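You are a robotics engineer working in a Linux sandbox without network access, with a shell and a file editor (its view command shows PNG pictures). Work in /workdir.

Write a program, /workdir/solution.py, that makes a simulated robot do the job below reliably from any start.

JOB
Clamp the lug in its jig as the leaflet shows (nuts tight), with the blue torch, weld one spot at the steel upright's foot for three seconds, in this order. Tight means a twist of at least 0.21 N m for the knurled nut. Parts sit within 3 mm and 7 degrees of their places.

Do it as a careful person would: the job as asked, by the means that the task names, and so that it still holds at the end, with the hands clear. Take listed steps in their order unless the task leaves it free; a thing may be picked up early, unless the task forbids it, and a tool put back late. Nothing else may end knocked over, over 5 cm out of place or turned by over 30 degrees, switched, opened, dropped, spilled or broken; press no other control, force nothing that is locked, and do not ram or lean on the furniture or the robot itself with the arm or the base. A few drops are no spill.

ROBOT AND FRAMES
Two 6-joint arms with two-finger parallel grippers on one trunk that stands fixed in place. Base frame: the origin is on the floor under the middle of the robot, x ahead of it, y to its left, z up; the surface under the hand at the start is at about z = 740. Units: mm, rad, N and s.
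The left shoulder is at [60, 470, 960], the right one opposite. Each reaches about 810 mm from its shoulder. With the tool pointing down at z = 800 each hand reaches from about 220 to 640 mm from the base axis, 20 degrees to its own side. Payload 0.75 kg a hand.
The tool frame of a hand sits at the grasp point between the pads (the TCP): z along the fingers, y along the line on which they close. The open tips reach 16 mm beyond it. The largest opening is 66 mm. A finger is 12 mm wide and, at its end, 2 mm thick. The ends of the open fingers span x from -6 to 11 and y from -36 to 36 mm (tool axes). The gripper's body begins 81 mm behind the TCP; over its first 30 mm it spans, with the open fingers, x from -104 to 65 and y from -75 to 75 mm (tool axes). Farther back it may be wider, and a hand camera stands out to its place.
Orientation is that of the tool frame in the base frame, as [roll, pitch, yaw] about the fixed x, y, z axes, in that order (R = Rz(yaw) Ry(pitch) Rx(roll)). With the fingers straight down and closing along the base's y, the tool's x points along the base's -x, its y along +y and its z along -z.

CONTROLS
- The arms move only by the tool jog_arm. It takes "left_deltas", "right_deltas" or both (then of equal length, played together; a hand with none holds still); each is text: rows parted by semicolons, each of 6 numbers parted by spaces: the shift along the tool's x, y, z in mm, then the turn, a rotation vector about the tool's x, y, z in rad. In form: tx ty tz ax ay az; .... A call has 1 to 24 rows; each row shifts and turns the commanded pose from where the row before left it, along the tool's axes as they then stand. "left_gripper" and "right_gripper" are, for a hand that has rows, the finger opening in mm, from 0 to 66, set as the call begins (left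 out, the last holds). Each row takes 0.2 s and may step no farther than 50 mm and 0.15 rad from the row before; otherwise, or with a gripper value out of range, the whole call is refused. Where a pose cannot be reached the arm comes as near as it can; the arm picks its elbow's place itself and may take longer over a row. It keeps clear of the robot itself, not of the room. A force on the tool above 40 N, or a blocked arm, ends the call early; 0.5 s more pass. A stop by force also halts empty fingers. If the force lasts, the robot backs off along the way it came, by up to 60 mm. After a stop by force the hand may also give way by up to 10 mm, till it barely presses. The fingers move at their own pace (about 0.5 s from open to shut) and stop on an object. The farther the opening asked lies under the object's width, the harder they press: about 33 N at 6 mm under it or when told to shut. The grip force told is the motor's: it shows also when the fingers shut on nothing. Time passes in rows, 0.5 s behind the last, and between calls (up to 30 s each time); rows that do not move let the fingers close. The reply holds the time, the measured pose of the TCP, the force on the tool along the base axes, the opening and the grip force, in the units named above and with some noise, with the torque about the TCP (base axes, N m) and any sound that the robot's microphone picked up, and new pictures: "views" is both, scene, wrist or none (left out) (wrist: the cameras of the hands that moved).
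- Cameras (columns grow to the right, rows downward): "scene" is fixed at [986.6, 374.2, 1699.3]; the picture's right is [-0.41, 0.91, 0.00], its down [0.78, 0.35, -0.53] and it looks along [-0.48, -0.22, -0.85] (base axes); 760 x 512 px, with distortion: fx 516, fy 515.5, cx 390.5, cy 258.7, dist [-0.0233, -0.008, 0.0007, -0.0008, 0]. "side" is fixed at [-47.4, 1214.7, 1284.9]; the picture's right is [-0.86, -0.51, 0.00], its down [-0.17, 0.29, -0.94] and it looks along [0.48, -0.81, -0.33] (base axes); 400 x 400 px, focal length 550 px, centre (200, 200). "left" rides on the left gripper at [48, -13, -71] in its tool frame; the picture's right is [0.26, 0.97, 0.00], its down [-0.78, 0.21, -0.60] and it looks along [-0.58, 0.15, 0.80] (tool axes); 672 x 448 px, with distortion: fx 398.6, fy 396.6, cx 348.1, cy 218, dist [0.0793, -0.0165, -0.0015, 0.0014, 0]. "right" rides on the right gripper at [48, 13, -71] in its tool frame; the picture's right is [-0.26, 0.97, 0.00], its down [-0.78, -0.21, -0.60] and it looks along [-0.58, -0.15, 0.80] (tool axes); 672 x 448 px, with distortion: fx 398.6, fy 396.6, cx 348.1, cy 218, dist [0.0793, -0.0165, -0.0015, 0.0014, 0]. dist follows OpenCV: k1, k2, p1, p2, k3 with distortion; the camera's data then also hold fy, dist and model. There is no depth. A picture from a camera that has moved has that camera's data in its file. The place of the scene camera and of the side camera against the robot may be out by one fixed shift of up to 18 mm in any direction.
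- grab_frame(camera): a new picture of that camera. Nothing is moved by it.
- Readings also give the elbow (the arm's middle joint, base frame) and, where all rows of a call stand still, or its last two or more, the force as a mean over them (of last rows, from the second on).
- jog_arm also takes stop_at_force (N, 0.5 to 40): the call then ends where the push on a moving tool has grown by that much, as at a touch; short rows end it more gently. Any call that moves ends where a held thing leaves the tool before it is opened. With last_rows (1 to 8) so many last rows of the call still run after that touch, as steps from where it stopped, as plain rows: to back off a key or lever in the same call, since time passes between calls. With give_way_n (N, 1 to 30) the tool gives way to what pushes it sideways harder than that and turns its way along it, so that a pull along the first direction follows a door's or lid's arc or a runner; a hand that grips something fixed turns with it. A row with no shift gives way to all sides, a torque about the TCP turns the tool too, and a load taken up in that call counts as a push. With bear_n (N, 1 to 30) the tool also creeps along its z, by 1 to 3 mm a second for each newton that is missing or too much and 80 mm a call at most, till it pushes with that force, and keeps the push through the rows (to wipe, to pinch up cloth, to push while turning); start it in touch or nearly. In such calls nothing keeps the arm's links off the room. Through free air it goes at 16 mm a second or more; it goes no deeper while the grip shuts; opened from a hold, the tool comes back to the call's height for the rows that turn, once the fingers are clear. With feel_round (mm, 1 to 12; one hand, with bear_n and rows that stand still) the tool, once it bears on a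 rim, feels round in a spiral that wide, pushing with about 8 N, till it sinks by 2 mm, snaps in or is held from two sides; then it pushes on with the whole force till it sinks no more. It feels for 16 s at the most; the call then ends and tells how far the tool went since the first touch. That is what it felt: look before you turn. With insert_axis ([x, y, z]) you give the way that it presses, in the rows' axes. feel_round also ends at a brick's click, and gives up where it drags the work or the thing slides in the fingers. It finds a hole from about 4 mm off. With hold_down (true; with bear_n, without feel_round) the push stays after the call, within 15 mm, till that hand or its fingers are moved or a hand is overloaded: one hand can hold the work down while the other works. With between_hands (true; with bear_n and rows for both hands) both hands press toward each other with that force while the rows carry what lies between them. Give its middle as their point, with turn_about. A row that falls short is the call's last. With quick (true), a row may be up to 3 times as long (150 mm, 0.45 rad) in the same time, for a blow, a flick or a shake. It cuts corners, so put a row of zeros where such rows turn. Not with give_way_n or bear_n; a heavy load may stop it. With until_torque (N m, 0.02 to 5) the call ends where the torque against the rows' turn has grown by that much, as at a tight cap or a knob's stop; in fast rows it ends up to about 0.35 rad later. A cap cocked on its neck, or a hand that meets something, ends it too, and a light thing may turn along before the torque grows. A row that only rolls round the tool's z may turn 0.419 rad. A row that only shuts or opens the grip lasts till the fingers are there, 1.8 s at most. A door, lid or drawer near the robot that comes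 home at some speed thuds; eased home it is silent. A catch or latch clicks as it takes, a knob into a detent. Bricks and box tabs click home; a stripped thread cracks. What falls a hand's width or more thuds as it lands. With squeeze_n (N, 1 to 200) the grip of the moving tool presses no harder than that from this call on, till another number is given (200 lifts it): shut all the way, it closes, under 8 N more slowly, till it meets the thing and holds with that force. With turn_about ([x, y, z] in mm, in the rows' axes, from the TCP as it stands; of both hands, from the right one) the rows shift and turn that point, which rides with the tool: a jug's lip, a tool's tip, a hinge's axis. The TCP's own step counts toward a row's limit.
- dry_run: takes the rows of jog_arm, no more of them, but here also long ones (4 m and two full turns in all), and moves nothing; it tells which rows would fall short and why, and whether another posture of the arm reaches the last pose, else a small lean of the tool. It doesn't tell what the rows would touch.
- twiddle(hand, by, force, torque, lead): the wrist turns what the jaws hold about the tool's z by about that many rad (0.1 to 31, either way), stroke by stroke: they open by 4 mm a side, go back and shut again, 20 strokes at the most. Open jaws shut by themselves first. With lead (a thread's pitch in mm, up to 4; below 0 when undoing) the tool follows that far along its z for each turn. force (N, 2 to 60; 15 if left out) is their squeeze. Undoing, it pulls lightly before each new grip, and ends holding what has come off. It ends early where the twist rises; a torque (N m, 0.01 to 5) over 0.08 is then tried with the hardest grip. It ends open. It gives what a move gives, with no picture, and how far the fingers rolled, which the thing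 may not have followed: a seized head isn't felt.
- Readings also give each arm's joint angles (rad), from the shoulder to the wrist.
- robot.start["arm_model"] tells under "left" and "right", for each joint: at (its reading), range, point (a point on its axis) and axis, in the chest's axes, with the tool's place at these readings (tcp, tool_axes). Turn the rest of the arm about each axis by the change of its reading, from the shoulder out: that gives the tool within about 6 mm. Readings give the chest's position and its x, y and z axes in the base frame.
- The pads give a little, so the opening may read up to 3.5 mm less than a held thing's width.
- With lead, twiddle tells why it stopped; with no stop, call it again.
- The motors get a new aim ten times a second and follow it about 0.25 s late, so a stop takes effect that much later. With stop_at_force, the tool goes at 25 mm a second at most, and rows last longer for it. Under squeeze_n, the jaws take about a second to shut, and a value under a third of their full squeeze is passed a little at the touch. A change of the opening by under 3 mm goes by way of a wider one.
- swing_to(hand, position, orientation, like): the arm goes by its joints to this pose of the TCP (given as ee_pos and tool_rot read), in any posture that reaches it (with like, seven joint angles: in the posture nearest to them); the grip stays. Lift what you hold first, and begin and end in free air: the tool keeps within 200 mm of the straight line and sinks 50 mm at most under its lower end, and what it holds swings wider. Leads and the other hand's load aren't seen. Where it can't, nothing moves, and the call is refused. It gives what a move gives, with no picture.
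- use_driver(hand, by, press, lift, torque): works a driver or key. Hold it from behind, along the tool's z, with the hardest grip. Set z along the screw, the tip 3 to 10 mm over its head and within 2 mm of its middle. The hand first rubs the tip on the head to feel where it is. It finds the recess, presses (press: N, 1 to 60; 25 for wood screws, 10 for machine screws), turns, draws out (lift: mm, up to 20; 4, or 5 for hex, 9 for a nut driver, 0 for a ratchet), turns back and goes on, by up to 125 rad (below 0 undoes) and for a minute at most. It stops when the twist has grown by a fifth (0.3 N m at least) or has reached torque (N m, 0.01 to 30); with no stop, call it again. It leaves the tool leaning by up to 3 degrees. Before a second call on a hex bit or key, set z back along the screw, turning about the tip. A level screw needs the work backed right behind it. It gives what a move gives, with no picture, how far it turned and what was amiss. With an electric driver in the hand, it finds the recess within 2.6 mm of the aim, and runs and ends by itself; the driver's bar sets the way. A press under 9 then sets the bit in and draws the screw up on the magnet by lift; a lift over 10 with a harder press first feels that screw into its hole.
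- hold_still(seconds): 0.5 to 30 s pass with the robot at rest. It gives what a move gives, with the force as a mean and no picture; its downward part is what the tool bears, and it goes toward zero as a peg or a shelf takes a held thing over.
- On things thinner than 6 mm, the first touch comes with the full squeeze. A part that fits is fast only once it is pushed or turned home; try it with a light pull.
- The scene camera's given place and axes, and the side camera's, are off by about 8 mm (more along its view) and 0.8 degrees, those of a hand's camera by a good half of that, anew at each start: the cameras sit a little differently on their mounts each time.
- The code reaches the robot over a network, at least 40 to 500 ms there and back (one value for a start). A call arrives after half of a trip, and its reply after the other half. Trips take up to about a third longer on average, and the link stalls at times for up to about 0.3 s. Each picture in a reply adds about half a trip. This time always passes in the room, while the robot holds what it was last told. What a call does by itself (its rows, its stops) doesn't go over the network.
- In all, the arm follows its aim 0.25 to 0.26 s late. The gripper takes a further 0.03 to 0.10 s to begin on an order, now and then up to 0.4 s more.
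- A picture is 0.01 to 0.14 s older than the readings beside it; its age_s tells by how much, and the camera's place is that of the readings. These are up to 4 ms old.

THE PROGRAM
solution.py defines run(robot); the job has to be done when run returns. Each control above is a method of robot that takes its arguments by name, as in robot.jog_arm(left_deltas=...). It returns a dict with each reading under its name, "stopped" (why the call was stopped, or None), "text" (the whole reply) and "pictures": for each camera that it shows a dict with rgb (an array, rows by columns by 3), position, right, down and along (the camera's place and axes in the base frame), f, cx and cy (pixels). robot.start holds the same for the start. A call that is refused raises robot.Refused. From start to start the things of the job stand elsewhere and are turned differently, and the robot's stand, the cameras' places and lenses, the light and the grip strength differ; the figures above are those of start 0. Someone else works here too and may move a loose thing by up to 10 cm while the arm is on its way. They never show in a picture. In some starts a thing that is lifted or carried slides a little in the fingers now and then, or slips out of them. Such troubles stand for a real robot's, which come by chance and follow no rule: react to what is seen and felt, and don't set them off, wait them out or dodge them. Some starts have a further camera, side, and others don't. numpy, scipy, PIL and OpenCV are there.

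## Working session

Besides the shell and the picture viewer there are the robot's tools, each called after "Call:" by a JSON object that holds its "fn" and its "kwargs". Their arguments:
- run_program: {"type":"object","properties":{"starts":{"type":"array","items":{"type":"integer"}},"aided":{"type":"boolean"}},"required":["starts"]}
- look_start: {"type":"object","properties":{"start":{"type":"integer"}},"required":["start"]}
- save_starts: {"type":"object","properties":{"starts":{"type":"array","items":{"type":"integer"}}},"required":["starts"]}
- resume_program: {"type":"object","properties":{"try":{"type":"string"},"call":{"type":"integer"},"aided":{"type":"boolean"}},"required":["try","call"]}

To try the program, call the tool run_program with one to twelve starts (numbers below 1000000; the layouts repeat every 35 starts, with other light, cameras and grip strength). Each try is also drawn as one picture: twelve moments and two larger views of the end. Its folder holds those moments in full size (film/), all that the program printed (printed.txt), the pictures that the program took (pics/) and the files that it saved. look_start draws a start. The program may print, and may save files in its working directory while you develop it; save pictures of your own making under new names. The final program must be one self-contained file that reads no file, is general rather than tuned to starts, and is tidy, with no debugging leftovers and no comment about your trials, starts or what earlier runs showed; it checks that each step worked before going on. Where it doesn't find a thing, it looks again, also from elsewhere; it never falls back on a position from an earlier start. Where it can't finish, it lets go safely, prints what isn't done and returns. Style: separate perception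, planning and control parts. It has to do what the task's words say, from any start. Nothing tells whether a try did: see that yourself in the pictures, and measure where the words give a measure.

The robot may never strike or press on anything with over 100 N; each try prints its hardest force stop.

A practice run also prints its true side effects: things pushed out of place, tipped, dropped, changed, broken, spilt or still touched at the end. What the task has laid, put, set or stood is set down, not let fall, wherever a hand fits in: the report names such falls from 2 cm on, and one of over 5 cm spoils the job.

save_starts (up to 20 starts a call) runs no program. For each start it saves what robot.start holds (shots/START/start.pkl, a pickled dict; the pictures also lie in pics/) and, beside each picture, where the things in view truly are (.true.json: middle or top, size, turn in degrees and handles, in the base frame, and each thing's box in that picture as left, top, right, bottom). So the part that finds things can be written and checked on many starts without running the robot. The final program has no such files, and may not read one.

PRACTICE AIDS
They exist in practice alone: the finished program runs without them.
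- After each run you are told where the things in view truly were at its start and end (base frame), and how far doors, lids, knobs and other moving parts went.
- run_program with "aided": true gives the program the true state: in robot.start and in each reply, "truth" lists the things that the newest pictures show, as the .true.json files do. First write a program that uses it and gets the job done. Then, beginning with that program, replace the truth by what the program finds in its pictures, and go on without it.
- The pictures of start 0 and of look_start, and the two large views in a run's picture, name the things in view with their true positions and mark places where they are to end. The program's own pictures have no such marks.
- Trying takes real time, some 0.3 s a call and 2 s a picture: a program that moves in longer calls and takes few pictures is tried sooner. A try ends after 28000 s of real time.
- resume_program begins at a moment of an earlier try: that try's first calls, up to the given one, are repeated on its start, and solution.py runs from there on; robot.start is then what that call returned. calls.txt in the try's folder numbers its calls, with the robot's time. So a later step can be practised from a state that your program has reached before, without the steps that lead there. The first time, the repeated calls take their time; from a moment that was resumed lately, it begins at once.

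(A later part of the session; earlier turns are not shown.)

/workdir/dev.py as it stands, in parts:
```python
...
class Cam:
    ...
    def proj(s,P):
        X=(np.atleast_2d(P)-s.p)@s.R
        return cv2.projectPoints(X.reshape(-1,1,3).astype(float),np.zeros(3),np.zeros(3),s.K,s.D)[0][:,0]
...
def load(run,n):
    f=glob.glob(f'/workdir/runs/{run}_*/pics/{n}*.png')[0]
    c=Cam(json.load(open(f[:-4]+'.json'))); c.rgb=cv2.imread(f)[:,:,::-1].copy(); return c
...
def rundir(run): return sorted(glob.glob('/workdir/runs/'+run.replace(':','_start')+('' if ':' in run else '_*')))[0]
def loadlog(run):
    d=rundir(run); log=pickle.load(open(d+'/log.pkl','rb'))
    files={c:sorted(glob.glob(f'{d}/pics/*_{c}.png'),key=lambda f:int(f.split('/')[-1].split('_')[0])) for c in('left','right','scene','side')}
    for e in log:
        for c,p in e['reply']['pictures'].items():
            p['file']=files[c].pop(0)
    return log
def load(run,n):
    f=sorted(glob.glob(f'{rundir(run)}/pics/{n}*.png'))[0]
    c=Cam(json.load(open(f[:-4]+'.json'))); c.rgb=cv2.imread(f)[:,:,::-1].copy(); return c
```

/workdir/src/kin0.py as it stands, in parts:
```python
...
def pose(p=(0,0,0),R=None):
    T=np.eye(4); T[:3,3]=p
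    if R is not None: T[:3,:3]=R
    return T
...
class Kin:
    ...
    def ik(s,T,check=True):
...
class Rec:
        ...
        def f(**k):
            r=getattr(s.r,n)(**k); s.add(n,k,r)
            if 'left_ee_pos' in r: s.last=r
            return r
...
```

View /workdir/tmp/b.png

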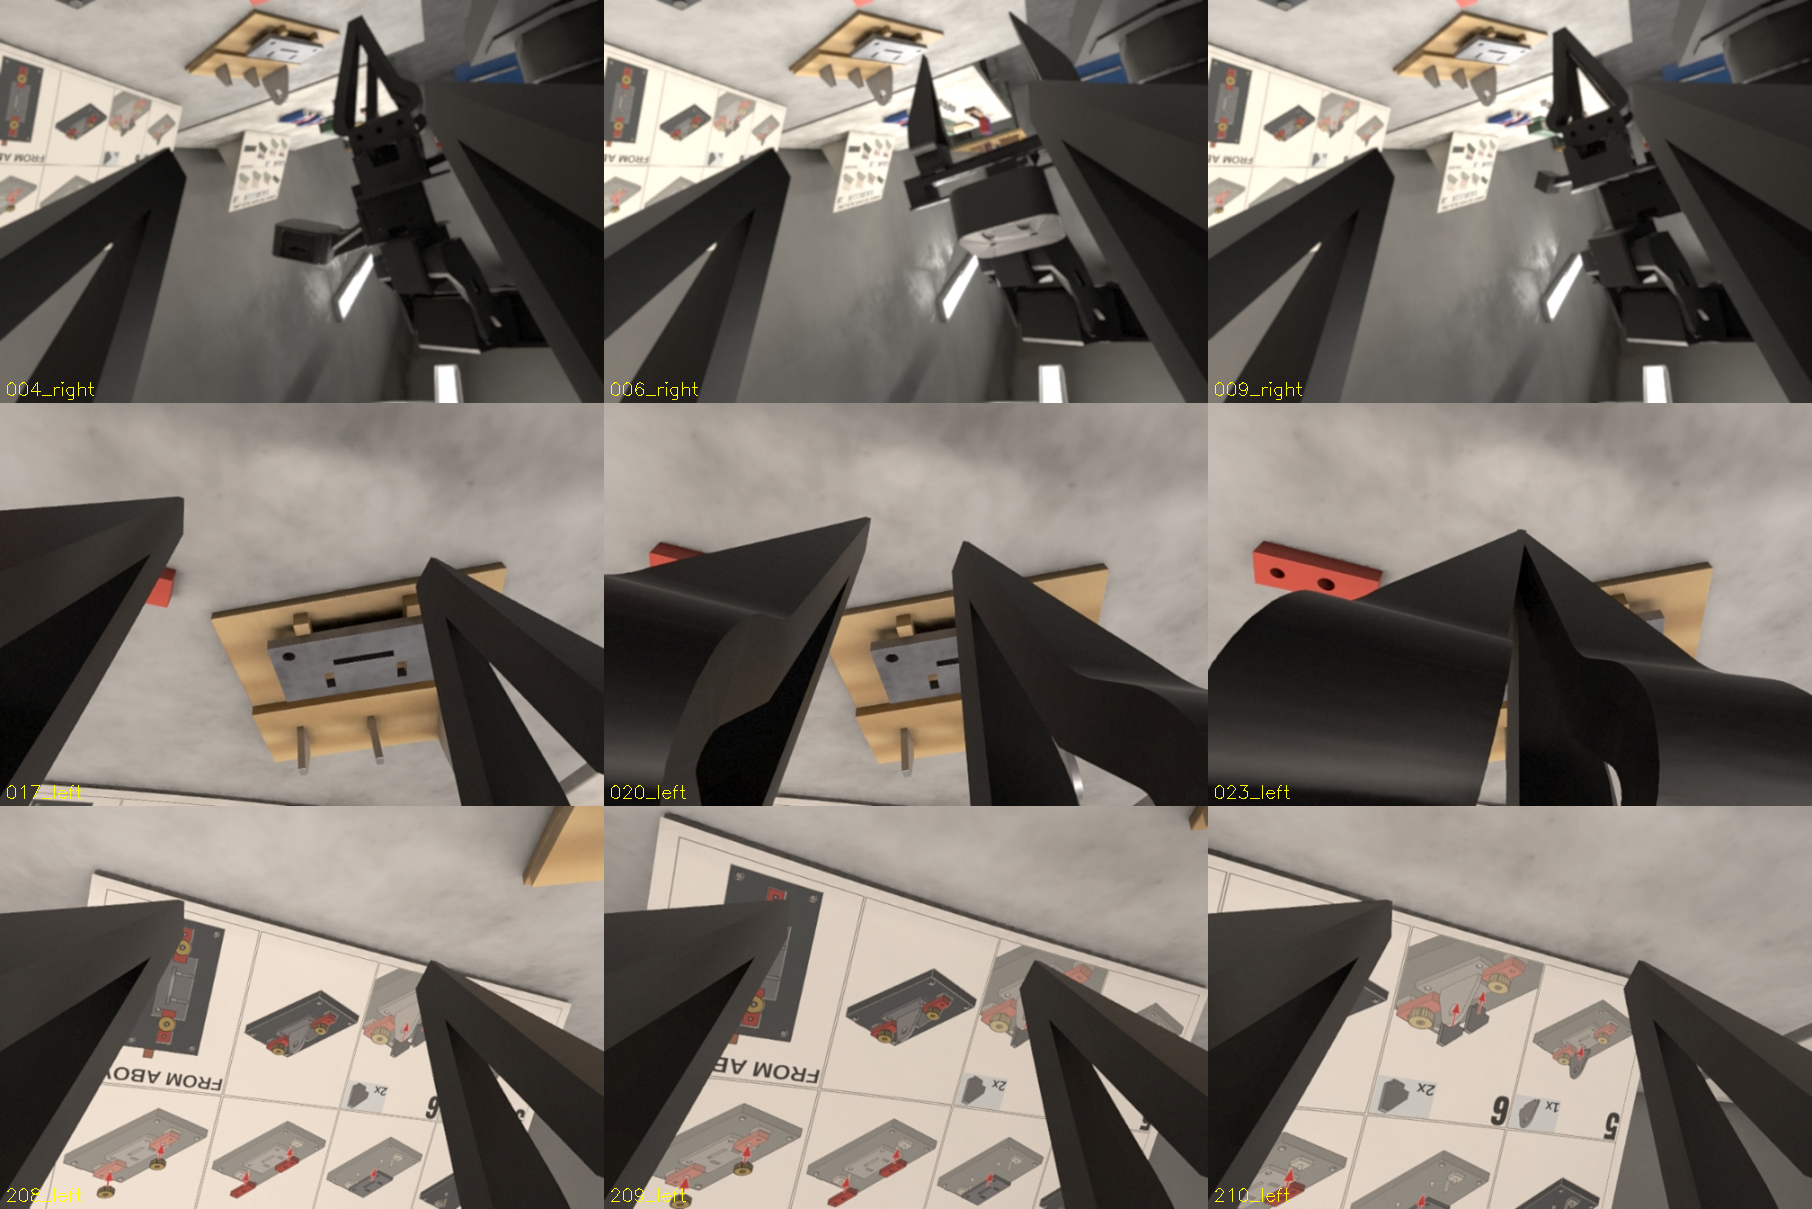

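View /workdir/tmp/a.png

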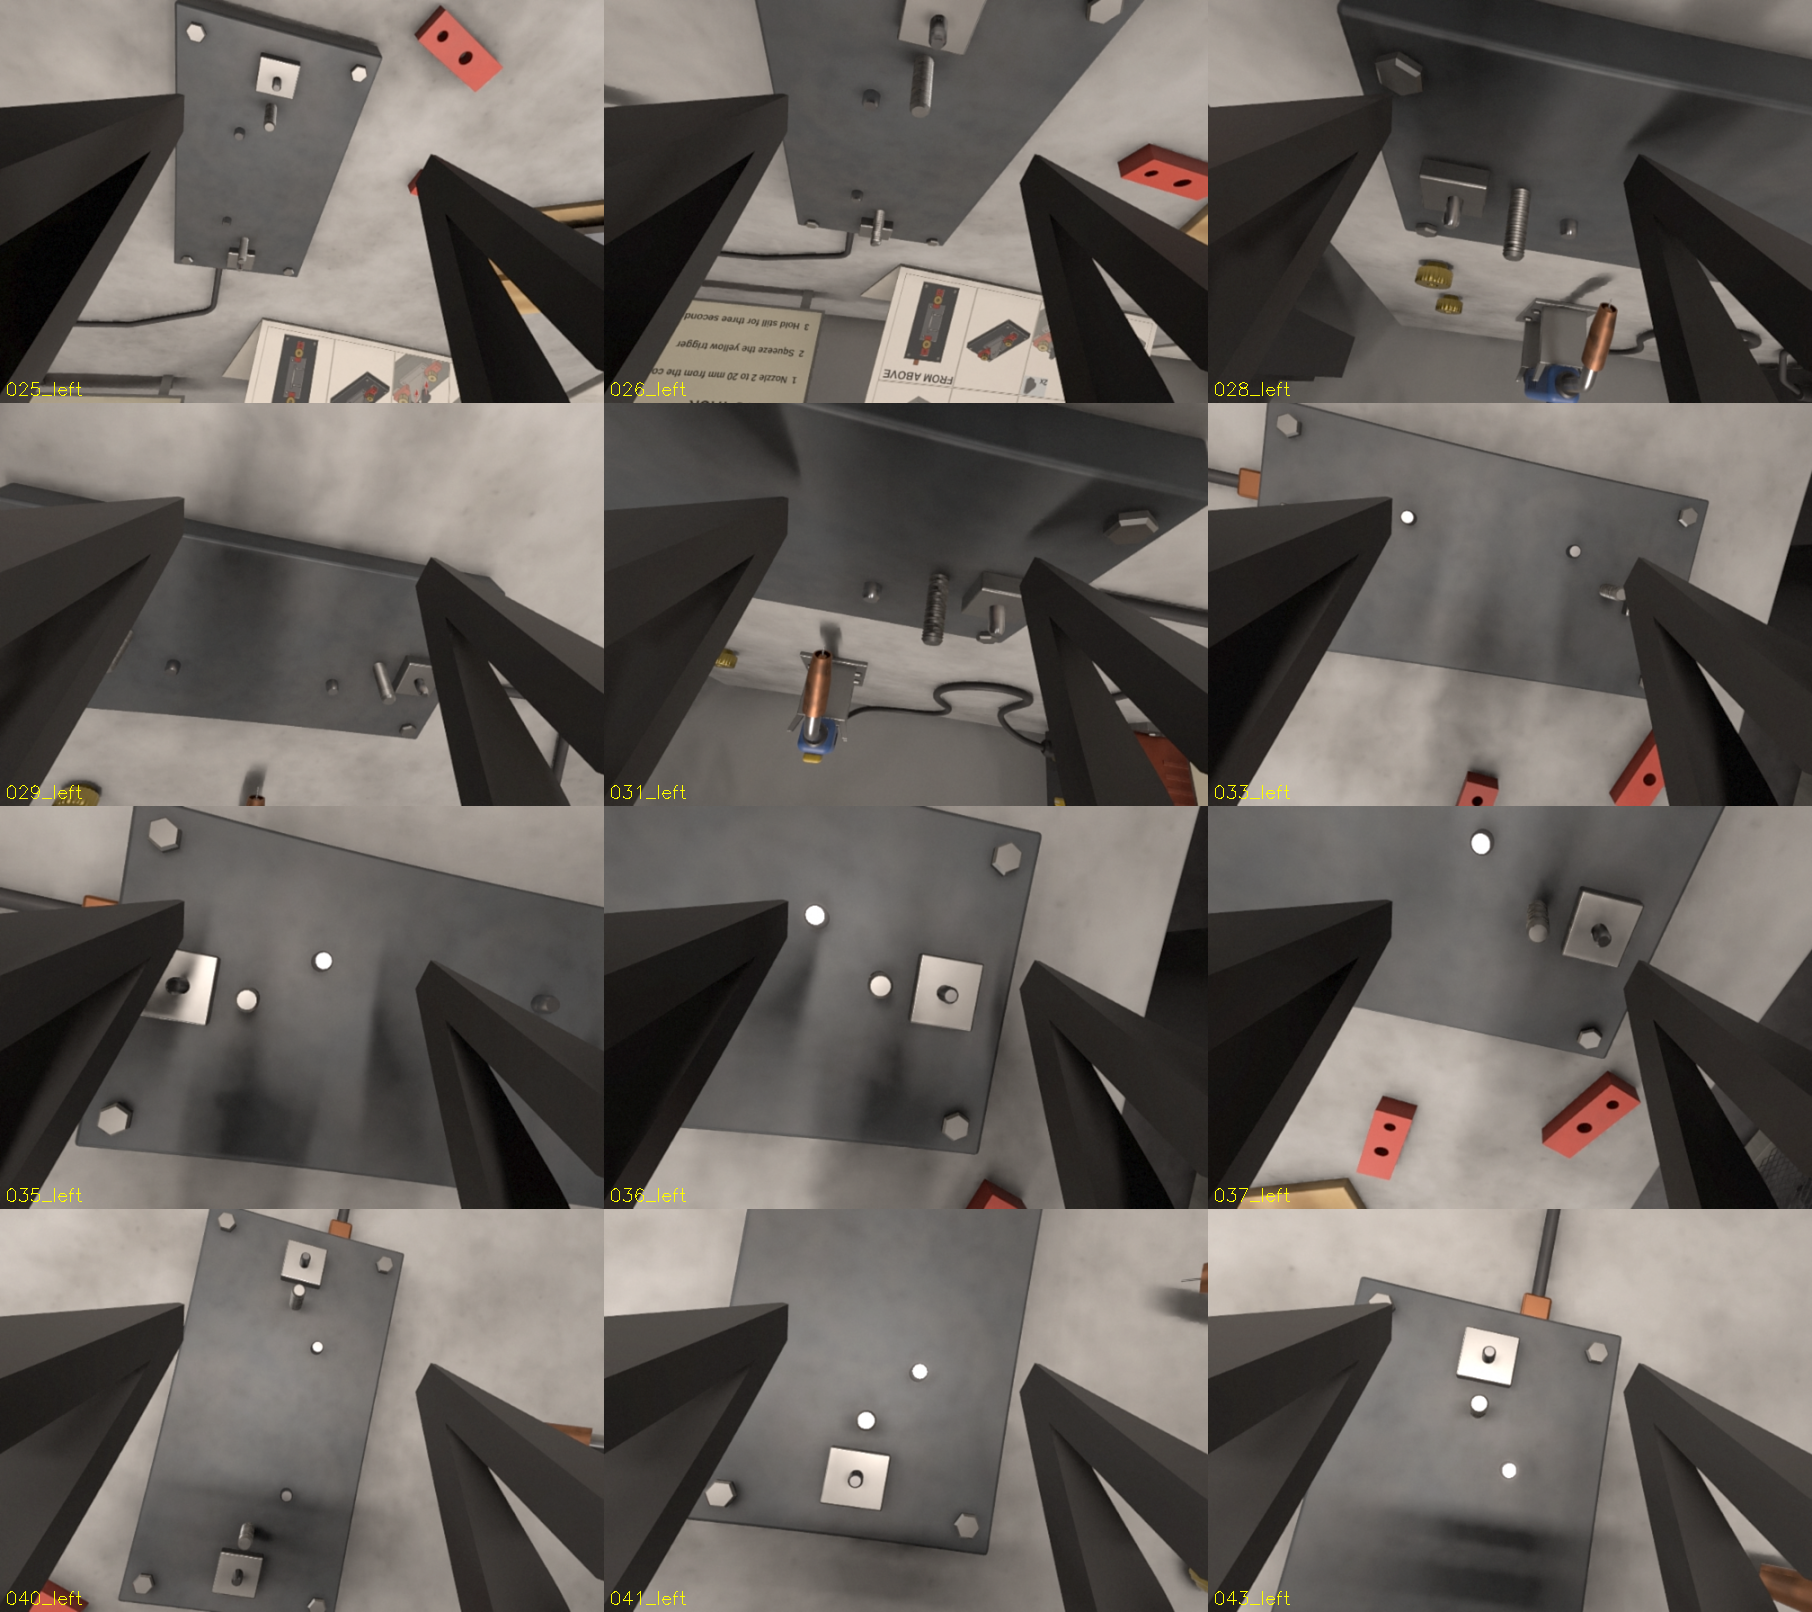

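```bash
cd /workdir; python3 - <<'E'
from dev import *
from kin0 import *
np.set_printoptions(precision=1,linewidth=200)
for run in('005:17',):
    log=loadlog(run); k=Kin('left'); D={}
    p0=None
    for e in log:
        if e.get('tag') and e['tag'][1] in(0,5):
            r=e['reply'];T=pose(r['left_ee_pos'],Rotation.from_euler('xyz',r['left_tool_rot']).as_matrix())
            if p0 is None: p0=T[:3,3]; q0=k.ik(e['C'],False)
            print(e['tag'][1:],r['time'],T[:3,3]-p0,(k.ik(T,False)-q0)*1000,r['left_force'],r['left_moment'])
E
```

```text
(0, 4) 71.4 [0. 0. 0.] [-2.6 17.6 -1.2 -1.2 -2.8  3.6] [2.8, -5.3, -1.6] [-0.04, 0.04, 0.01]
(0, 8) 72.2 [0.5 0.7 0.3] [-2.6 19.1 -4.4  1.5  3.2  1.3] [3.7, -5.2, -2.2] [0.05, 0.06, 0.05]
(0, 12) 72.9 [ 2.2  3.8 -0.3] [ 3.1 17.7 -1.6 -3.5  5.2  1.2] [0.9, 0.2, -1.4] [-0.06, -0.04, -0.01]
(0, 16) 73.7 [ 2.9  5.2 -0.3] [ 5.3 17.1 -1.4 -5.6  8.   3.6] [0.3, -2.5, -1.5] [0.01, 0.01, 0.07]
(0, 20) 74.5 [6.6 6.9 0.3] [12.2 16.   0.4 -1.9 -0.   0.8] [2.2, -3.8, -1.4] [0.05, 0.07, 0.02]
(0, 16) 75.2 [6.8 7.  0.5] [12.4 16.7 -1.6 -2.4  2.1  0.4] [4.1, -5.6, -1.4] [-0.05, 0.03, 0.02]
(0, 12) 76.0 [6.8 8.  0.4] [12.4 16.9 -1.6 -1.2  6.9 -0.3] [-1.0, 2.2, -0.4] [-0.08, -0.01, -0.05]
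(0, 8) 76.8 [5.1 6.5 0.7] [ 8.8 16.3 -1.5 -1.5  7.3 -1.2] [1.1, -0.9, -1.0] [0.04, 0.05, 0.02]
(0, 6) 77.6 [5.  5.3 1.1] [ 7.5 16.4 -1.8  1.4  3.8 -3.8] [0.2, 0.9, -1.5] [-0.07, 0.01, -0.08]
(0, 4) 78.4 [3.7 4.8 0.7] [ 6.6 15.2 -0.3 -4.9  3.  -0.9] [-0.9, 3.7, -1.4] [-0.06, 0.02, -0.02]
(0, 2) 79.1 [2.3 3.5 1.1] [ 3.1 16.1 -3.5 -5.5  6.9  0.4] [-2.1, 3.6, -1.4] [-0.05, 0.01, -0.01]
(0, 0) 79.9 [2.2 3.  2.1] [ 2.  15.7 -5.4 -4.1  9.  -0.1] [-0.7, 3.3, 0.1] [-0.08, -0.04, -0.01]
(0, -2) 80.6 [1.6 2.4 2.1] [ 0.5 16.5 -7.  -4.3 10.5 -0.7] [-1.4, 2.7, -0.2] [-0.08, 0.01, 0.02]
(0, -4) 81.4 [ 1.1 -0.1  3.1] [ -2.2  17.7 -11.7  -3.3   8.    0.1] [2.2, -4.5, -1.2] [-0.01, 0.09, 0.06]
(0, -8) 82.2 [-0.7 -1.5  3.3] [-5.5 15.5 -8.  -3.   4.9  0.4] [4.0, -5.8, -0.7] [-0.03, 0.04, 0.01]
(0, -4) 82.9 [-1.1 -1.5  2.4] [-6.2 16.4 -6.6 -1.6  4.1  0.8] [2.9, -5.7, -1.6] [0.02, 0.1, 0.05]
(0, 0) 83.7 [-0.9 -1.9  2.6] [-5.1 13.7 -2.1 -2.1 -3.8  0.9] [3.0, -5.6, -1.3] [0.02, 0.08, 0.08]
(0, 2) 84.5 [-0.8 -0.5  2.7] [-5.7 14.5 -2.9  2.1  4.5 -1.2] [-0.2, 0.1, -0.9] [-0.04, 0.02, -0.07]
(0, 4) 85.2 [-0.8 -0.3  2.7] [-5.9 15.2 -4.3  2.2  7.1 -1.1] [-3.2, 3.2, 0.1] [-0.09, 0.0, -0.02]
(0, 6) 86.0 [0.6 0.7 2.8] [-2.8 14.5 -3.3  2.   4.8 -1. ] [-0.4, -1.2, -0.5] [0.02, 0.08, 0.07]
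(0, 8) 86.8 [0.9 1.2 2.5] [-1.1 15.2 -5.4 -3.6  6.7  0.6] [-0.7, 0.2, -0.7] [-0.08, -0.07, -0.03]
(0, 10) 87.5 [2.5 2.4 2.3] [ 2.4 15.2 -4.7 -3.6  4.5 -0.1] [-0.4, -0.7, -0.9] [0.06, -0.02, 0.05]
(0, 12) 88.3 [3.1 2.7 2.7] [ 3.6 14.9 -5.7 -4.4  4.9  0.3] [1.5, -2.5, -1.3] [0.05, 0.03, 0.08]
(0, 0) 89.0 [3.3 2.2 2.5] [ 2.9 15.2 -3.6  1.3  0.4 -1.7] [3.6, -4.1, -0.3] [0.03, 0.04, 0.0]
(5, 4) 164.0 [-0.1  0.1  3.2] [-2.5 12.4 -3.  -5.8  3.1  3.3] [-0.3, -0.6, -0.5] [0.05, -0.06, 0.07]
(5, 8) 164.8 [-0.1  0.1  3.3] [-2.6 12.6 -3.6 -5.9  4.   6.6] [-0.6, 0.5, -0.6] [-0.09, 0.04, 0.03]
(5, 12) 165.5 [-0.1  0.   3.4] [-2.3 11.4 -1.6 -6.   1.3  6.5] [-0.9, 1.1, -0.5] [-0.08, 0.04, 0.04]
(5, 16) 166.3 [-0.1  0.   3.5] [-2.8 12.7 -4.5 -6.2  4.7  9.4] [-0.2, 1.0, 0.0] [-0.09, 0.01, 0.06]
(5, 20) 167.1 [-0.1  0.   3.6] [-2.7 12.4 -4.3 -6.2  4.6 13.3] [-1.8, 0.2, -0.5] [-0.11, 0.03, 0.02]
(5, 16) 167.8 [-0.1  0.   3.7] [-2.7 12.2 -4.3 -6.3  4.7 13.5] [-0.2, 0.8, -1.1] [-0.09, 0.03, 0.03]
(5, 12) 168.6 [ 0.  -0.1  4.2] [-2.9 10.8 -2.4 -3.8  2.9 13.2] [-0.6, 1.1, -1.6] [-0.06, 0.03, 0.08]
(5, 8) 169.3 [0.5 0.  4.7] [-2.9 11.  -3.2 -0.3  3.6  9.1] [1.4, -1.0, -0.6] [0.06, 0.06, 0.04]
(5, 6) 170.1 [ 0.5 -0.1  4.8] [-3.  11.2 -3.9 -0.6  4.1  9.4] [0.7, -1.5, -0.5] [0.04, 0.06, 0.01]
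(5, 4) 170.9 [ 0.5 -0.1  4.8] [-3.  11.2 -3.9 -0.6  4.1  9.4] [0.0, 0.1, -0.3] [-0.01, 0.03, -0.02]
(5, 2) 171.6 [ 0.5 -0.1  4.9] [-3.  11.  -3.9 -0.7  4.2  9.6] [0.6, 0.6, 0.0] [0.01, 0.02, 0.0]
(5, 0) 172.4 [ 0.3 -0.6  4.6] [-2.8 11.2 -4.1 -3.8  1.8 10.1] [0.8, -2.8, -0.8] [0.08, -0.05, 0.03]
(5, -2) 173.2 [ 0.  -0.1  4.5] [-2.7 10.6 -3.5 -5.8  4.   9.1] [-0.9, 1.7, -0.8] [0.03, -0.07, -0.12]
(5, -4) 173.9 [-0.1 -0.1  4.5] [-2.8 11.4 -5.5 -7.4  6.4  9. ] [-2.2, 3.4, -0.2] [0.0, -0.09, -0.1]
(5, -8) 174.7 [ 0.  -0.2  4.6] [-2.6 10.2 -3.2 -6.1  3.3  7.8] [-2.5, 3.3, 0.1] [0.06, -0.01, -0.06]
(5, -4) 175.4 [ 0.1 -0.3  4.7] [-2.6 10.6 -4.3 -6.4  3.8  8.4] [-1.5, 2.5, 0.3] [0.03, -0.04, -0.07]
(5, 0) 176.2 [ 0.1 -0.3  4.8] [-2.8 11.4 -6.1 -6.7  6.   7.4] [-2.1, 4.0, -0.6] [0.04, -0.01, -0.09]
(5, 2) 177.0 [ 0.6 -0.8  5.2] [-3.1 11.6 -6.3 -2.2  3.4  4.5] [1.2, -0.4, 0.3] [0.06, 0.07, 0.03]
(5, 4) 177.7 [ 0.9 -1.1  5.4] [-3.  12.5 -8.4 -1.7  3.6  1.8] [1.3, -2.7, 0.1] [0.04, 0.09, 0.0]
(5, 6) 178.5 [ 0.8 -1.1  5.3] [-2.9 11.6 -6.1 -1.3  1.3  2.4] [2.7, -2.8, 0.1] [0.07, 0.06, -0.02]
(5, 8) 179.2 [ 0.7 -1.5  5.1] [-2.4 10.1 -2.9 -2.7 -4.6  5.8] [1.6, -3.3, -0.1] [0.03, 0.0, 0.06]
(5, 10) 180.0 [ 0.6 -1.4  4.9] [-2.8 11.2 -4.4 -2.4 -2.1  5.5] [2.9, -4.5, -0.9] [0.04, 0.01, 0.04]
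(5, 12) 180.8 [0.8 0.3 6.6] [ -3.2  11.6 -11.1  -2.8  14.9   7.4] [-3.4, 6.8, 0.7] [-0.09, -0.01, 0.0]
(5, 0) 181.5 [ 0.7 -0.9  6.2] [-3.  10.6 -7.8 -3.4  5.2  6.7] [-0.7, 0.4, 1.7] [0.05, -0.03, -0.09]
```

```bash
cd /workdir; cat > src/a_geom.py <<'E'
import itertools

import cv2
import numpy as np
from scipy.spatial.transform import Rotation


# ======================================================================================
# Geometry: poses are 4 x 4 matrices, lengths are in mm
# ======================================================================================

def pose(position=(0, 0, 0), rotation=None):
    T = np.eye(4)
    T[:3, 3] = position
    if rotation is not None:
        T[:3, :3] = rotation
    return T


def shift(x=0.0, y=0.0, z=0.0):
    return pose((x, y, z))


def turn(axis, degrees):
    """A turn about the x (0), y (1) or z (2) axis."""
    c, s = np.cos(np.radians(degrees)), np.sin(np.radians(degrees))
    i, j = (axis + 1) % 3, (axis + 2) % 3
    T = np.eye(4)
    T[i, i], T[i, j], T[j, i], T[j, j] = c, -s, s, c
    return T


def rx(degrees):
    return turn(0, degrees)


def ry(degrees):
    return turn(1, degrees)


def rz(degrees):
    return turn(2, degrees)


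def inv(T):
    return pose(-T[:3, :3].T @ T[:3, 3], T[:3, :3].T)


def apply(T, points):
    return np.asarray(points, float) @ T[:3, :3].T + T[:3, 3]


def to_step(T):
    """A pose as six numbers: its shift and its rotation vector."""
    return np.r_[T[:3, 3], Rotation.from_matrix(T[:3, :3]).as_rotvec()]


def from_step(step):
    return pose(step[:3], Rotation.from_rotvec(step[3:]).as_matrix())


def apart(A, B):
    """The distance (mm) and the angle (degrees) between two poses."""
    step = to_step(inv(A) @ B)
    return np.linalg.norm(step[:3]), np.degrees(np.linalg.norm(step[3:]))


def bearing(vector):
    return np.degrees(np.arctan2(vector[1], vector[0]))


def wrap(degrees):
    return (degrees + 180.0) % 360.0 - 180.0


def unit(vectors):
    vectors = np.asarray(vectors, float)
    return vectors / np.maximum(np.linalg.norm(vectors, axis=-1, keepdims=True), 1e-9)


def spread(mm, degrees):
    """Six standard deviations of a pose; each argument is one number or three."""
    return np.r_[np.ones(3) * mm, np.radians(np.ones(3) * degrees)]


def rectangle(x, y, length, width):
    return np.array([[-1, -1], [1, -1], [1, 1], [-1, 1]]) * [length / 2, width / 2] + [x, y]


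def circle(x, y, diameter, sides=24, phase=0.0):
    a = np.radians(phase) + np.arange(sides) * 2 * np.pi / sides
    return np.c_[np.cos(a), np.sin(a)] * diameter / 2 + [x, y]


class Prism:
    """An anticlockwise outline with holes, drawn out from z0 to z1 in the frame `place`."""

    CELL = 0.25

    def __init__(self, outline, z0, z1, holes=(), place=np.eye(4), top=1.0, foot=1.0, sides=1.0):
        self.rings = [np.asarray(outline, float)] + [np.asarray(h, float)[::-1] for h in holes]
        self.place = place
        self.trust = (top, foot, sides)
        self.low = np.r_[self.rings[0].min(0), z0]
        self.high = np.r_[self.rings[0].max(0), z1]
        size = np.ceil((self.high - self.low)[1::-1] / self.CELL).astype(int) + 1
        filled = np.zeros(size, np.uint8)
        cv2.fillPoly(filled, [np.round((r - self.low[:2]) / self.CELL).astype(np.int32) for r in self.rings], 1)
        self.filled = cv2.erode(filled, np.ones((3, 3), np.uint8), borderValue=0) > 0

    def edges(self):
        """Rows of: start, end, the two faces' normals, whether it is only a contour, and its weight."""
        rows, up = [], np.array([0.0, 0.0, 1.0])
        top, foot, sides = self.trust
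        for ring in self.rings:
            corners = np.c_[ring, np.zeros(len(ring))]
            normals = np.cross(unit(np.roll(corners, -1, 0) - corners), up)
            for a, b, n, before in zip(corners, np.roll(corners, -1, 0), normals, np.roll(normals, 1, 0)):
                low, high = up * self.low[2], up * self.high[2]
                rows.append(np.r_[a + high, b + high, n, up, 0, top])
                rows.append(np.r_[a + low, b + low, n, -up, 0, foot])
                rows.append(np.r_[a + low, a + high, n, before, n @ before > 0.95, sides])
        rows = np.array([row for row in rows if row[13] > 0]).reshape(-1, 14)
        for k in range(0, 12, 3):
            rows[:, k:k + 3] = rows[:, k:k + 3] @ self.place[:3, :3].T + self.place[:3, 3] * (k < 6)
        return rows

    def holds(self, points):
        """Which points (in the prism's own frame) lie in its material."""
        inside = np.all((points > self.low + 0.1) & (points < self.high - 0.1), axis=-1)
        cells = np.round((points[inside][:, :2] - self.low[:2]) / self.CELL).astype(int)
        inside[inside] = self.filled[cells[:, 1], cells[:, 0]]
        return inside

    def hides(self, eye, points):
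        """Which points the prism hides from the eye."""
        back = inv(self.place)
        eye, points = apply(back, eye), apply(back, points)
        ways = eye - points + 1e-9
        a, b = (self.low - points) / ways, (self.high - points) / ways
        first, last = np.minimum(a, b).max(1).clip(0), np.maximum(a, b).min(1).clip(None, 1)
        hidden = last > first + 1e-4
        if hidden.any():
            t = first[hidden, None] + (last - first)[hidden, None] * np.linspace(0.03, 0.97, 14)
            hidden[hidden] = self.holds(points[hidden, None] + t[..., None] * ways[hidden, None]).any(1)
        return hidden


class Shape:
    """A rigid thing made of prisms."""

    def __init__(self, *prisms):
        self.prisms = prisms
        self.edges = np.vstack([p.edges() for p in prisms])

E
cat > src/c_fit.py <<'E'

# ======================================================================================
# Perception: fitting the shapes' edges to pictures
# ======================================================================================

class Frame:
    """A pose to be estimated, with what is expected of it; without `sigma` it is taken as known."""

    def __init__(self, local, sigma=None, parent=None):
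        self.local, self.expected, self.sigma, self.parent = local.copy(), local.copy(), sigma, parent
        self.doubt = np.zeros(6)

    @property
    def world(self):
        return self.parent.world @ self.local if self.parent else self.local

    def free_chain(self):
        return [self] * (self.sigma is not None) + (self.parent.free_chain() if self.parent else [])


class Body:
    """A shape at a frame. With weight 0 it only hides what lies behind it."""

    def __init__(self, shape, frame, weight=1.0):
        self.shape, self.frame, self.weight = shape, frame, weight


class View:
    """A picture whose camera sits at `mount` on `frame`."""

    ANGLES = 12

    def __init__(self, picture, frame, mount=np.eye(4)):
        self.rgb = np.ascontiguousarray(picture["rgb"], dtype=np.uint8)
        self.frame, self.mount = frame, mount
        self.focal = np.array([picture["f"], picture.get("fy", picture["f"])], float)
        self.centre = np.array([picture["cx"], picture["cy"]], float) - 0.5
        self.dist = np.array(picture.get("dist", np.zeros(5)), float)
        self.free = np.zeros(self.rgb.shape[:2], np.uint8)
        self.free[3:-3, 3:-3] = 1
        self.tones = cv2.GaussianBlur(np.sqrt(self.rgb.astype(np.float32) + 25.0) * 22.0, (0, 0), 0.7)
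        self._edge_maps = {}

    @property
    def camera(self):
        return self.frame.world @ self.mount

    def project(self, points):
        """Pixels of world points; those far outside the picture come out as large numbers."""
        local = apply(inv(self.camera), points)
        x, y = (local[:, :2] / np.maximum(local[:, 2:], 1.0)).T
        k1, k2, p1, p2, k3 = self.dist
        r2 = np.minimum(x * x + y * y, 1.5)
        radial = 1 + r2 * (k1 + r2 * (k2 + r2 * k3))
        near = r2 < 1.5
        u = x * radial + near * (2 * p1 * x * y + p2 * (r2 + 2 * x * x))
        v = y * radial + near * (2 * p2 * x * y + p1 * (r2 + 2 * y * y))
        return np.c_[u, v] * self.focal + self.centre

    def rays(self, pixels):
        K = np.array([[self.focal[0], 0, self.centre[0]], [0, self.focal[1], self.centre[1]], [0, 0, 1]])
        flat = cv2.undistortPoints(np.asarray(pixels, float).reshape(-1, 1, 2), K, self.dist)[:, 0]
        return np.c_[flat, np.ones(len(flat))] @ self.camera[:3, :3].T

    def at_height(self, pixels, z):
        rays, eye = self.rays(pixels), self.camera[:3, 3]
        return eye + rays * ((z - eye[2]) / np.minimum(rays[:, 2:], -1e-3))

    def shows(self, pixels):
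        rows, columns = self.free.shape
        u, v = np.round(pixels).clip(0, [columns - 1, rows - 1]).astype(int).T
        return self.free[v, u] > 0

    def flow(self, points, frame):
        """How the pixels of world points move with each of a frame's six steps: n x 2 x 6."""
        camera, world = self.camera, frame.world
        local = apply(inv(camera), points)
        lens = np.zeros((len(points), 2, 3))
        lens[:, 0, 0] = lens[:, 1, 1] = 1
        lens[:, :, 2] = -local[:, :2] / local[:, 2:]
        lens *= self.focal[:, None] / local[:, 2, None, None]
        axes = world[:3, :3].T
        motion = np.concatenate([np.broadcast_to(axes, (len(points), 3, 3)),
                                 np.cross(axes, (points - world[:3, 3])[:, None])], 1)
        return lens @ (motion @ camera[:3, :3]).transpose(0, 2, 1)

    def edge_maps(self, slack):
        """For each direction, how clear an edge lies within about `slack` pixels: from 0 to 1."""
        if slack not in self._edge_maps:
            smooth = cv2.GaussianBlur(self.tones, (0, 0), 0.9)
            gx, gy = (cv2.Sobel(smooth, cv2.CV_32F, k, 1 - k, scale=0.125) for k in (1, 0))
            xx, xy, yy = (gx * gx).mean(2), (gx * gy).mean(2), (gy * gy).mean(2)
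            strength = (xx + yy) / (xx + yy + 9.0)
            direction = 0.5 * np.arctan2(2 * xy, xx - yy)
            disc = cv2.getStructuringElement(cv2.MORPH_ELLIPSE, (slack // 2 * 2 + 1,) * 2)
            maps = np.array([cv2.GaussianBlur(cv2.dilate(strength * np.cos(direction - np.float32(a)) ** 12, disc),
                                              (0, 0), 0.5 * slack)
                             for a in np.arange(self.ANGLES) * np.pi / self.ANGLES])
            self._edge_maps[slack] = maps - 0.5 * maps.mean(0)
        return self._edge_maps[slack]


class Trace:
    """Points along the edges of a body that a view should show."""

    def __init__(self, view, body, bodies, spacing=4.0):
        self.view, self.body = view, body
        world, edges = body.frame.world, body.shape.edges
        eye = apply(inv(world), view.camera[:3, 3])
        sight = unit(eye - 0.5 * (edges[:, 0:3] + edges[:, 3:6]))
        one, two = (sight * edges[:, 6:9]).sum(1) > 0, (sight * edges[:, 9:12]).sum(1) > 0
        index = np.flatnonzero(np.where(edges[:, 12] > 0, one != two, one | two))
        start, way = edges[index, 0:3], edges[index, 3:6] - edges[index, 0:3]
        distance = np.linalg.norm(start + 0.5 * way - eye, axis=1)
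        counts = np.ceil(np.linalg.norm(way, axis=1) * view.focal[0] / distance / spacing).clip(1, 200).astype(int)
        which = np.repeat(np.arange(len(index)), counts)
        share = (np.arange(len(which)) - (np.cumsum(counts) - counts)[which] + 0.5) / counts[which]
        local = start[which] + way[which] * share[:, None]
        points = apply(world, local)
        pixels = view.project(points)
        tangents = (view.project(apply(world, local + 0.1 * (way / counts[:, None])[which])) - pixels) * 10
        lengths = np.linalg.norm(tangents, axis=1)
        keep = view.shows(pixels) & (lengths > 0.2)
        for other in bodies:
            back = inv(other.frame.world)
            for prism in other.shape.prisms:
                keep[keep] = ~prism.hides(apply(back, view.camera[:3, 3]), apply(back, points[keep]))
        self.edge, self.share = index[which][keep], share[keep]  #DBG
        self.local, self.pixels, self.tangents = local[keep], pixels[keep], unit(tangents[keep])
        self.normals = self.tangents[:, ::-1] * [1, -1]
        self.weights = (np.minimum(lengths / spacing, 1.5) * edges[index, 13][which])[keep] * body.weight

    def flows(self):
        """For each free frame that matters here, how the points' pixels move with it."""
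        points = apply(self.body.frame.world, self.local)
        carried, carrying = self.body.frame.free_chain(), self.view.frame.free_chain()
        return {frame: sign * self.view.flow(points, frame)
                for sign, chain, other in ((1, carried, carrying), (-1, carrying, carried))
                for frame in chain if frame not in other}

    def find_edges(self, reach):
        """Look across the expected edge for those in the picture, up to `reach` pixels to each side."""
        across = np.arange(-reach - 2, reach + 3.0)
        self.offsets = self.strengths = np.zeros((0, len(across) - 4))
        if not len(self.pixels):
            return
        lines = self.pixels[:, None] + across[:, None] * self.normals[:, None]
        profile = sum(cv2.remap(self.view.tones, (lines + k * self.tangents[:, None]).astype(np.float32), None,
                                cv2.INTER_CUBIC, borderMode=cv2.BORDER_REPLICATE) for k in (-1.6, 0, 1.6)) / 3
        slope = np.sqrt(((profile[:, 2:] - profile[:, :-2]) ** 2).mean(2)) / 2
        left, middle, right = slope[:, :-2], slope[:, 1:-1], slope[:, 2:]
        peak = (middle >= left) & (middle > right)
        peak &= self.view.shows(lines[:, 2:-2].reshape(-1, 2)).reshape(peak.shape)
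        fine = 0.5 * (right - left) / np.maximum(2 * middle - left - right, 1e-6)
        self.offsets = across[2:-2] + fine.clip(-0.5, 0.5)
        self.strengths = peak * middle ** 3 / (middle ** 3 + 12.0) * (middle / (middle.max(1)[:, None] + 1e-6)) ** 0.3

    def match(self, scale):
        """Each point's distance to its likeliest edge (pixels), and how well that fits: from 0 to 1."""
        now = self.view.project(apply(self.body.frame.world, self.local))
        misses = self.offsets - ((now - self.pixels) * self.normals).sum(1)[:, None]
        fits = self.strengths / (1 + (misses / (2 * scale)) ** 2) ** 2
        best = (np.arange(len(fits)), fits.argmax(1))
        return misses[best], fits[best]


class Fit:
    """Moves the free frames of views and bodies until the bodies' edges lie on those in the pictures."""

    def __init__(self, views, bodies, reaches=(8, 4, 3)):
        frames = list(dict.fromkeys(f for thing in [*views, *bodies] for f in thing.frame.free_chain()))
        self.views, self.bodies = views, bodies
        for reach in reaches:
            self.traces = [Trace(v, b, bodies) for v in views for b in bodies if b.weight > 0]
            for trace in self.traces:
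                trace.find_edges(reach)
            if frames:
                slopes = [self._slopes(trace, frames) for trace in self.traces]
                for scale in np.geomspace(0.35 * reach, max(0.15 * reach, 0.6), 5):
                    self._step(frames, slopes, scale)

    @staticmethod
    def _slopes(trace, frames):
        flows = trace.flows()
        return np.hstack([np.einsum("ni,nij->nj", trace.normals, flows[f]) if f in flows
                          else np.zeros((len(trace.local), 6)) for f in frames])

    def _step(self, frames, slopes, scale):
        firmness = np.concatenate([f.sigma ** -2.0 for f in frames])
        A = np.diag(firmness)
        b = firmness * np.concatenate([to_step(inv(f.local) @ f.expected) for f in frames])
        for trace, J in zip(self.traces, slopes):
            misses, fits = trace.match(scale)
            weights = trace.weights * fits / (2.5 * scale) ** 2
            A += J.T @ (J * weights[:, None])
            b += J.T @ (weights * misses)
        covariance = np.linalg.inv(A)
        doubts = np.sqrt(np.diag(covariance)).reshape(-1, 6)
        for frame, step, doubt in zip(frames, (covariance @ b).reshape(-1, 6), doubts):
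            frame.local, frame.doubt = frame.local @ from_step(step), doubt

    def support(self, body=None, view=None):
        """The share of the expected edges that the pictures show, and how many points tell so."""
        found = total = 0.0
        for trace in self.traces:
            if body in (None, trace.body) and view in (None, trace.view):
                found += trace.weights @ trace.match(1.0)[1]
                total += trace.weights.sum()
        return found / max(total, 1e-6), total


def search(views, bodies, frame, steps, slack, only=None):
    """Give a frame the one of many small steps (n x 6) that puts most edges near those in the pictures."""
    scores, total = np.zeros(len(steps)), 1e-6
    for view, body in itertools.product(views, only or bodies):
        trace = Trace(view, body, bodies, spacing=7.0)
        flow = trace.flows().get(frame)
        if flow is None or body.weight == 0 or not len(flow):
            continue
        maps = np.where(view.free > 0, view.edge_maps(slack), np.float32(0.1))
        layer = np.round(np.arctan2(*trace.normals.T[::-1]) / np.pi * view.ANGLES).astype(int) % view.ANGLES
        for k in range(0, len(steps), 1000):
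            moved = np.round(trace.pixels[:, :, None] + flow @ steps[k:k + 1000].T).astype(int)
            u, v = moved[:, 0].clip(0, maps.shape[2] - 1), moved[:, 1].clip(0, maps.shape[1] - 1)
            scores[k:k + 1000] += trace.weights @ maps[layer[:, None], v, u]
        total += trace.weights.sum()
    off = (steps - to_step(inv(frame.local) @ frame.expected)) / frame.sigma
    scores = scores / total - 0.002 * (off ** 2).sum(1)
    frame.local = frame.local @ from_step(steps[scores.argmax()])
    return scores.max()


def step_grid(spans, pitches, axes=np.eye(3)):
    """All steps within six spans (mm, then degrees), given along `axes`."""
    ranges = [np.arange(-(span // pitch), span // pitch + 1) * pitch for span, pitch in zip(spans, pitches)]
    grid = np.array(np.meshgrid(*ranges)).reshape(6, -1).T
    return np.c_[grid[:, :3] @ axes.T, np.radians(grid[:, 3:]) @ axes.T]

E
cat > viz.py <<'E'
import cv2,numpy as np
def draw(fit,view,scale=1,gamma=0.75,label=None):
    im=(255*(view.rgb[:,:,::-1]/255.)**gamma).astype(np.uint8).copy()
    cs,_=cv2.findContours(view.free,cv2.RETR_LIST,cv2.CHAIN_APPROX_NONE); cv2.drawContours(im,cs,-1,(160,90,0),1)
    if scale!=1: im=cv2.resize(im,None,fx=scale,fy=scale,interpolation=cv2.INTER_CUBIC)
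    for t in fit.traces:
        if t.view is not view or not len(t.local): continue
        W=t.body.frame.world
        px=view.project(t.local@W[:3,:3].T+W[:3,3]); m,f=t.match(1.0)
        for p,ff in zip((px+0.5)*scale-0.5,f):
            x,y=int(round(p[0])),int(round(p[1]))
            if 0<=x<im.shape[1]-1 and 0<=y<im.shape[0]-1: im[y:y+2,x:x+2]=(0,255,0) if ff>0.5 else (255,0,255)
    if label: cv2.putText(im,label,(5,im.shape[0]-8),0,0.55,(0,255,255),1)
    return im
def zoom(f,x0,y0,x1,y1,s=4,gamma=0.6,step=20):
    im=cv2.imread(f)[y0:y1,x0:x1]; im=(255*(im/255.)**gamma).astype(np.uint8)
    im=cv2.resize(im,None,fx=s,fy=s,interpolation=cv2.INTER_CUBIC)
    for x in range(-(-x0//step)*step,x1,step):
        X=int((x-x0+.5)*s); cv2.line(im,(X,0),(X,6),(0,255,255)); cv2.putText(im,str(x),(X-12,18),0,.4,(0,255,255))
        for y in range(-(-y0//step)*step,y1,step): Y=int((y-y0+.5)*s); im[Y-1:Y+1,X-1:X+1]=(0,255,255)
    for y in range(-(-y0//step)*step,y1,step):
        Y=int((y-y0+.5)*s); cv2.line(im,(0,Y),(6,Y),(0,255,255)); cv2.putText(im,str(y),(8,Y+4),0,.4,(0,255,255))
    return im
E
python3 - <<'E'
from dev import *
from scipy.optimize import least_squares
# rough jig sizes from hand-picked points (tile coordinates / 0.9)
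def t(x,y,c,r): return ((x-604*c)/0.9,(y-403*r)/0.9)
names='L W top bx by px py ph sx sh hx hw hh hp'.split(); x0=[240,120,758,110,50,48,-20,7,70,32,95,26,8,18]
def pts(p):
    L,W,top,bx,by,px,py,ph,sx,sh,hx,hw,hh,hp=p; P={}
    for a,s in(('n',-1),('f',1)):
        for b,u in(('r',-1),('l',1)):
            P['c'+a+b]=(s*L/2,u*W/2,top);P['b'+a+b]=(s*bx,u*by,top+3);P['g'+a+b]=(s*L/2,u*W/2,740)
            P['ho'+a+b]=(s*(hx+hw/2),u*hw/2,top+hh);P['hi'+a+b]=(s*(hx-hw/2),u*hw/2,top+hh)
        P['p'+a]=(s*px,py,top+ph);P['s'+a]=(s*sx,0,top+sh);P['s0'+a]=(s*sx,0,top);P['h'+a]=(s*hx,0,top+hp)
    P['k1']=(310-445,138-20,752);P['k2']=(427-445,191-20,752)
    return P
obs={'025':dict(cnl=t(381,58,0,0),gnl=t(378,42,0,0),cfl=t(298,276,0,0),cfr=t(175,262,0,0),bnr=t(195,33,0,0),bnl=t(359,74,0,0),pn=t(239,134,0,0),sn=t(270,124,0,0),hn=t(277,86,0,0),honr=t(261,56,0,0),honl=t(300,64,0,0),hinl=t(293,99,0,0),k1=t(459,51,0,0)),
'036':dict(cnr=t(1041,834,1,2),cnl=t(978,1153,1,2),bnr=t(1007,858,1,2),bnl=t(956,1127,1,2),pn=t(815,915,1,2),sn=t(880,986,1,2),hn=t(950,995,1,2),honr=t(983,963,1,2),hinr=t(921,954,1,2),hinl=t(911,1023,1,2),honl=t(970,1031,1,2)),
'040':dict(cfr=t(404,1254,0,3),cnl=t(119,1598,0,3),bfl=t(226,1221,0,3),bfr=t(385,1264,0,3),bnl=t(143,1584,0,3),pf=t(317,1347,0,3),pn=t(286,1496,0,3),sf=t(298,1291,0,3),sn=t(245,1543,0,3),hf=t(305,1258,0,3)),
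'037':dict(cnl=t(1605,1057,2,2),bnl=t(1590,1040,2,2),pn=t(1480,844,2,2),sn=t(1538,933,2,2),hn=t(1604,939,2,2),honr=t(1642,906,2,2),hinr=t(1581,890,2,2),hinl=t(1563,956,2,2),honl=t(1618,967,2,2),k1=t(1593,1119,2,2),k2=t(1384,1142,2,2)),
'028':dict(cnr=t(1405,229,2,0),bnl=t(1398,78,2,0),sn=t(1514,254,2,0),s0n=t(1520,193,2,0),hn=t(1449,225,2,0),honl=t(1419,174,2,0),hinl=t(1487,185,2,0),pn=t(1568,233,2,0),bnr=t(1427,231,2,0))}
cams={k:load('005:17',k) for k in obs}
def res(x):
    P=pts(x[:14]);out=[]
    for i,(k,o) in enumerate(obs.items()):
        d=x[16+6*i:22+6*i];c=cams[k]; X=np.array([P[n] for n in o])+[445,20,0]+np.array([[x[14],x[15],0] if n[0]!='k' else [0,0,0] for n in o])
        X=Ro.from_rotvec(-d[3:]).apply(X-c.p-d[:3])+c.p
        out+=list((c.proj(X)-np.array(list(o.values()))).ravel())+list(d/[10,10,10,.07,.07,.07])
    return out
r=least_squares(res,x0+[0]*32); print(dict(zip(names,r.x.round(1).tolist())),r.x[14:16],np.std(r.fun)); print(r.x[16:].reshape(-1,6)*[1,1,1,57,57,57])
from viz import *
d=rundir('005:17')+'/pics/'
cv2.imwrite('tmp/a.png',np.vstack([np.hstack([zoom(d+'028_left.png',220,160,440,310),zoom(d+'036_left.png',210,105,430,255)]),np.hstack([zoom(d+'210_left.png',170,130,390,380)[::-1,::-1],zoom(d+'208_left.png',100,100,320,350)[::-1,::-1]])]))
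E
```

```text
{'L': 242.5, 'W': 124.3, 'top': 762.9, 'bx': 109.6, 'by': 51.0, 'px': 47.0, 'py': -18.9, 'ph': 5.5, 'sx': 71.7, 'sh': 24.6, 'hx': 95.8, 'hw': 23.7, 'hh': 6.5, 'hp': 17.1} [-1.9   4.79] 1.1025530569190047
[[  0.66   3.18 -11.05   3.18  -5.09  -0.37]
 [-13.76  -4.96  -9.02   3.64  -1.6   -3.54]
 [ -1.72  -8.97   4.84   2.08  -3.5   -0.84]
 [ -6.8   -1.44  -6.63   3.8   -3.45  -1.98]
 [ -2.45  -1.74  -4.18   2.69  -1.31  -3.49]]
```

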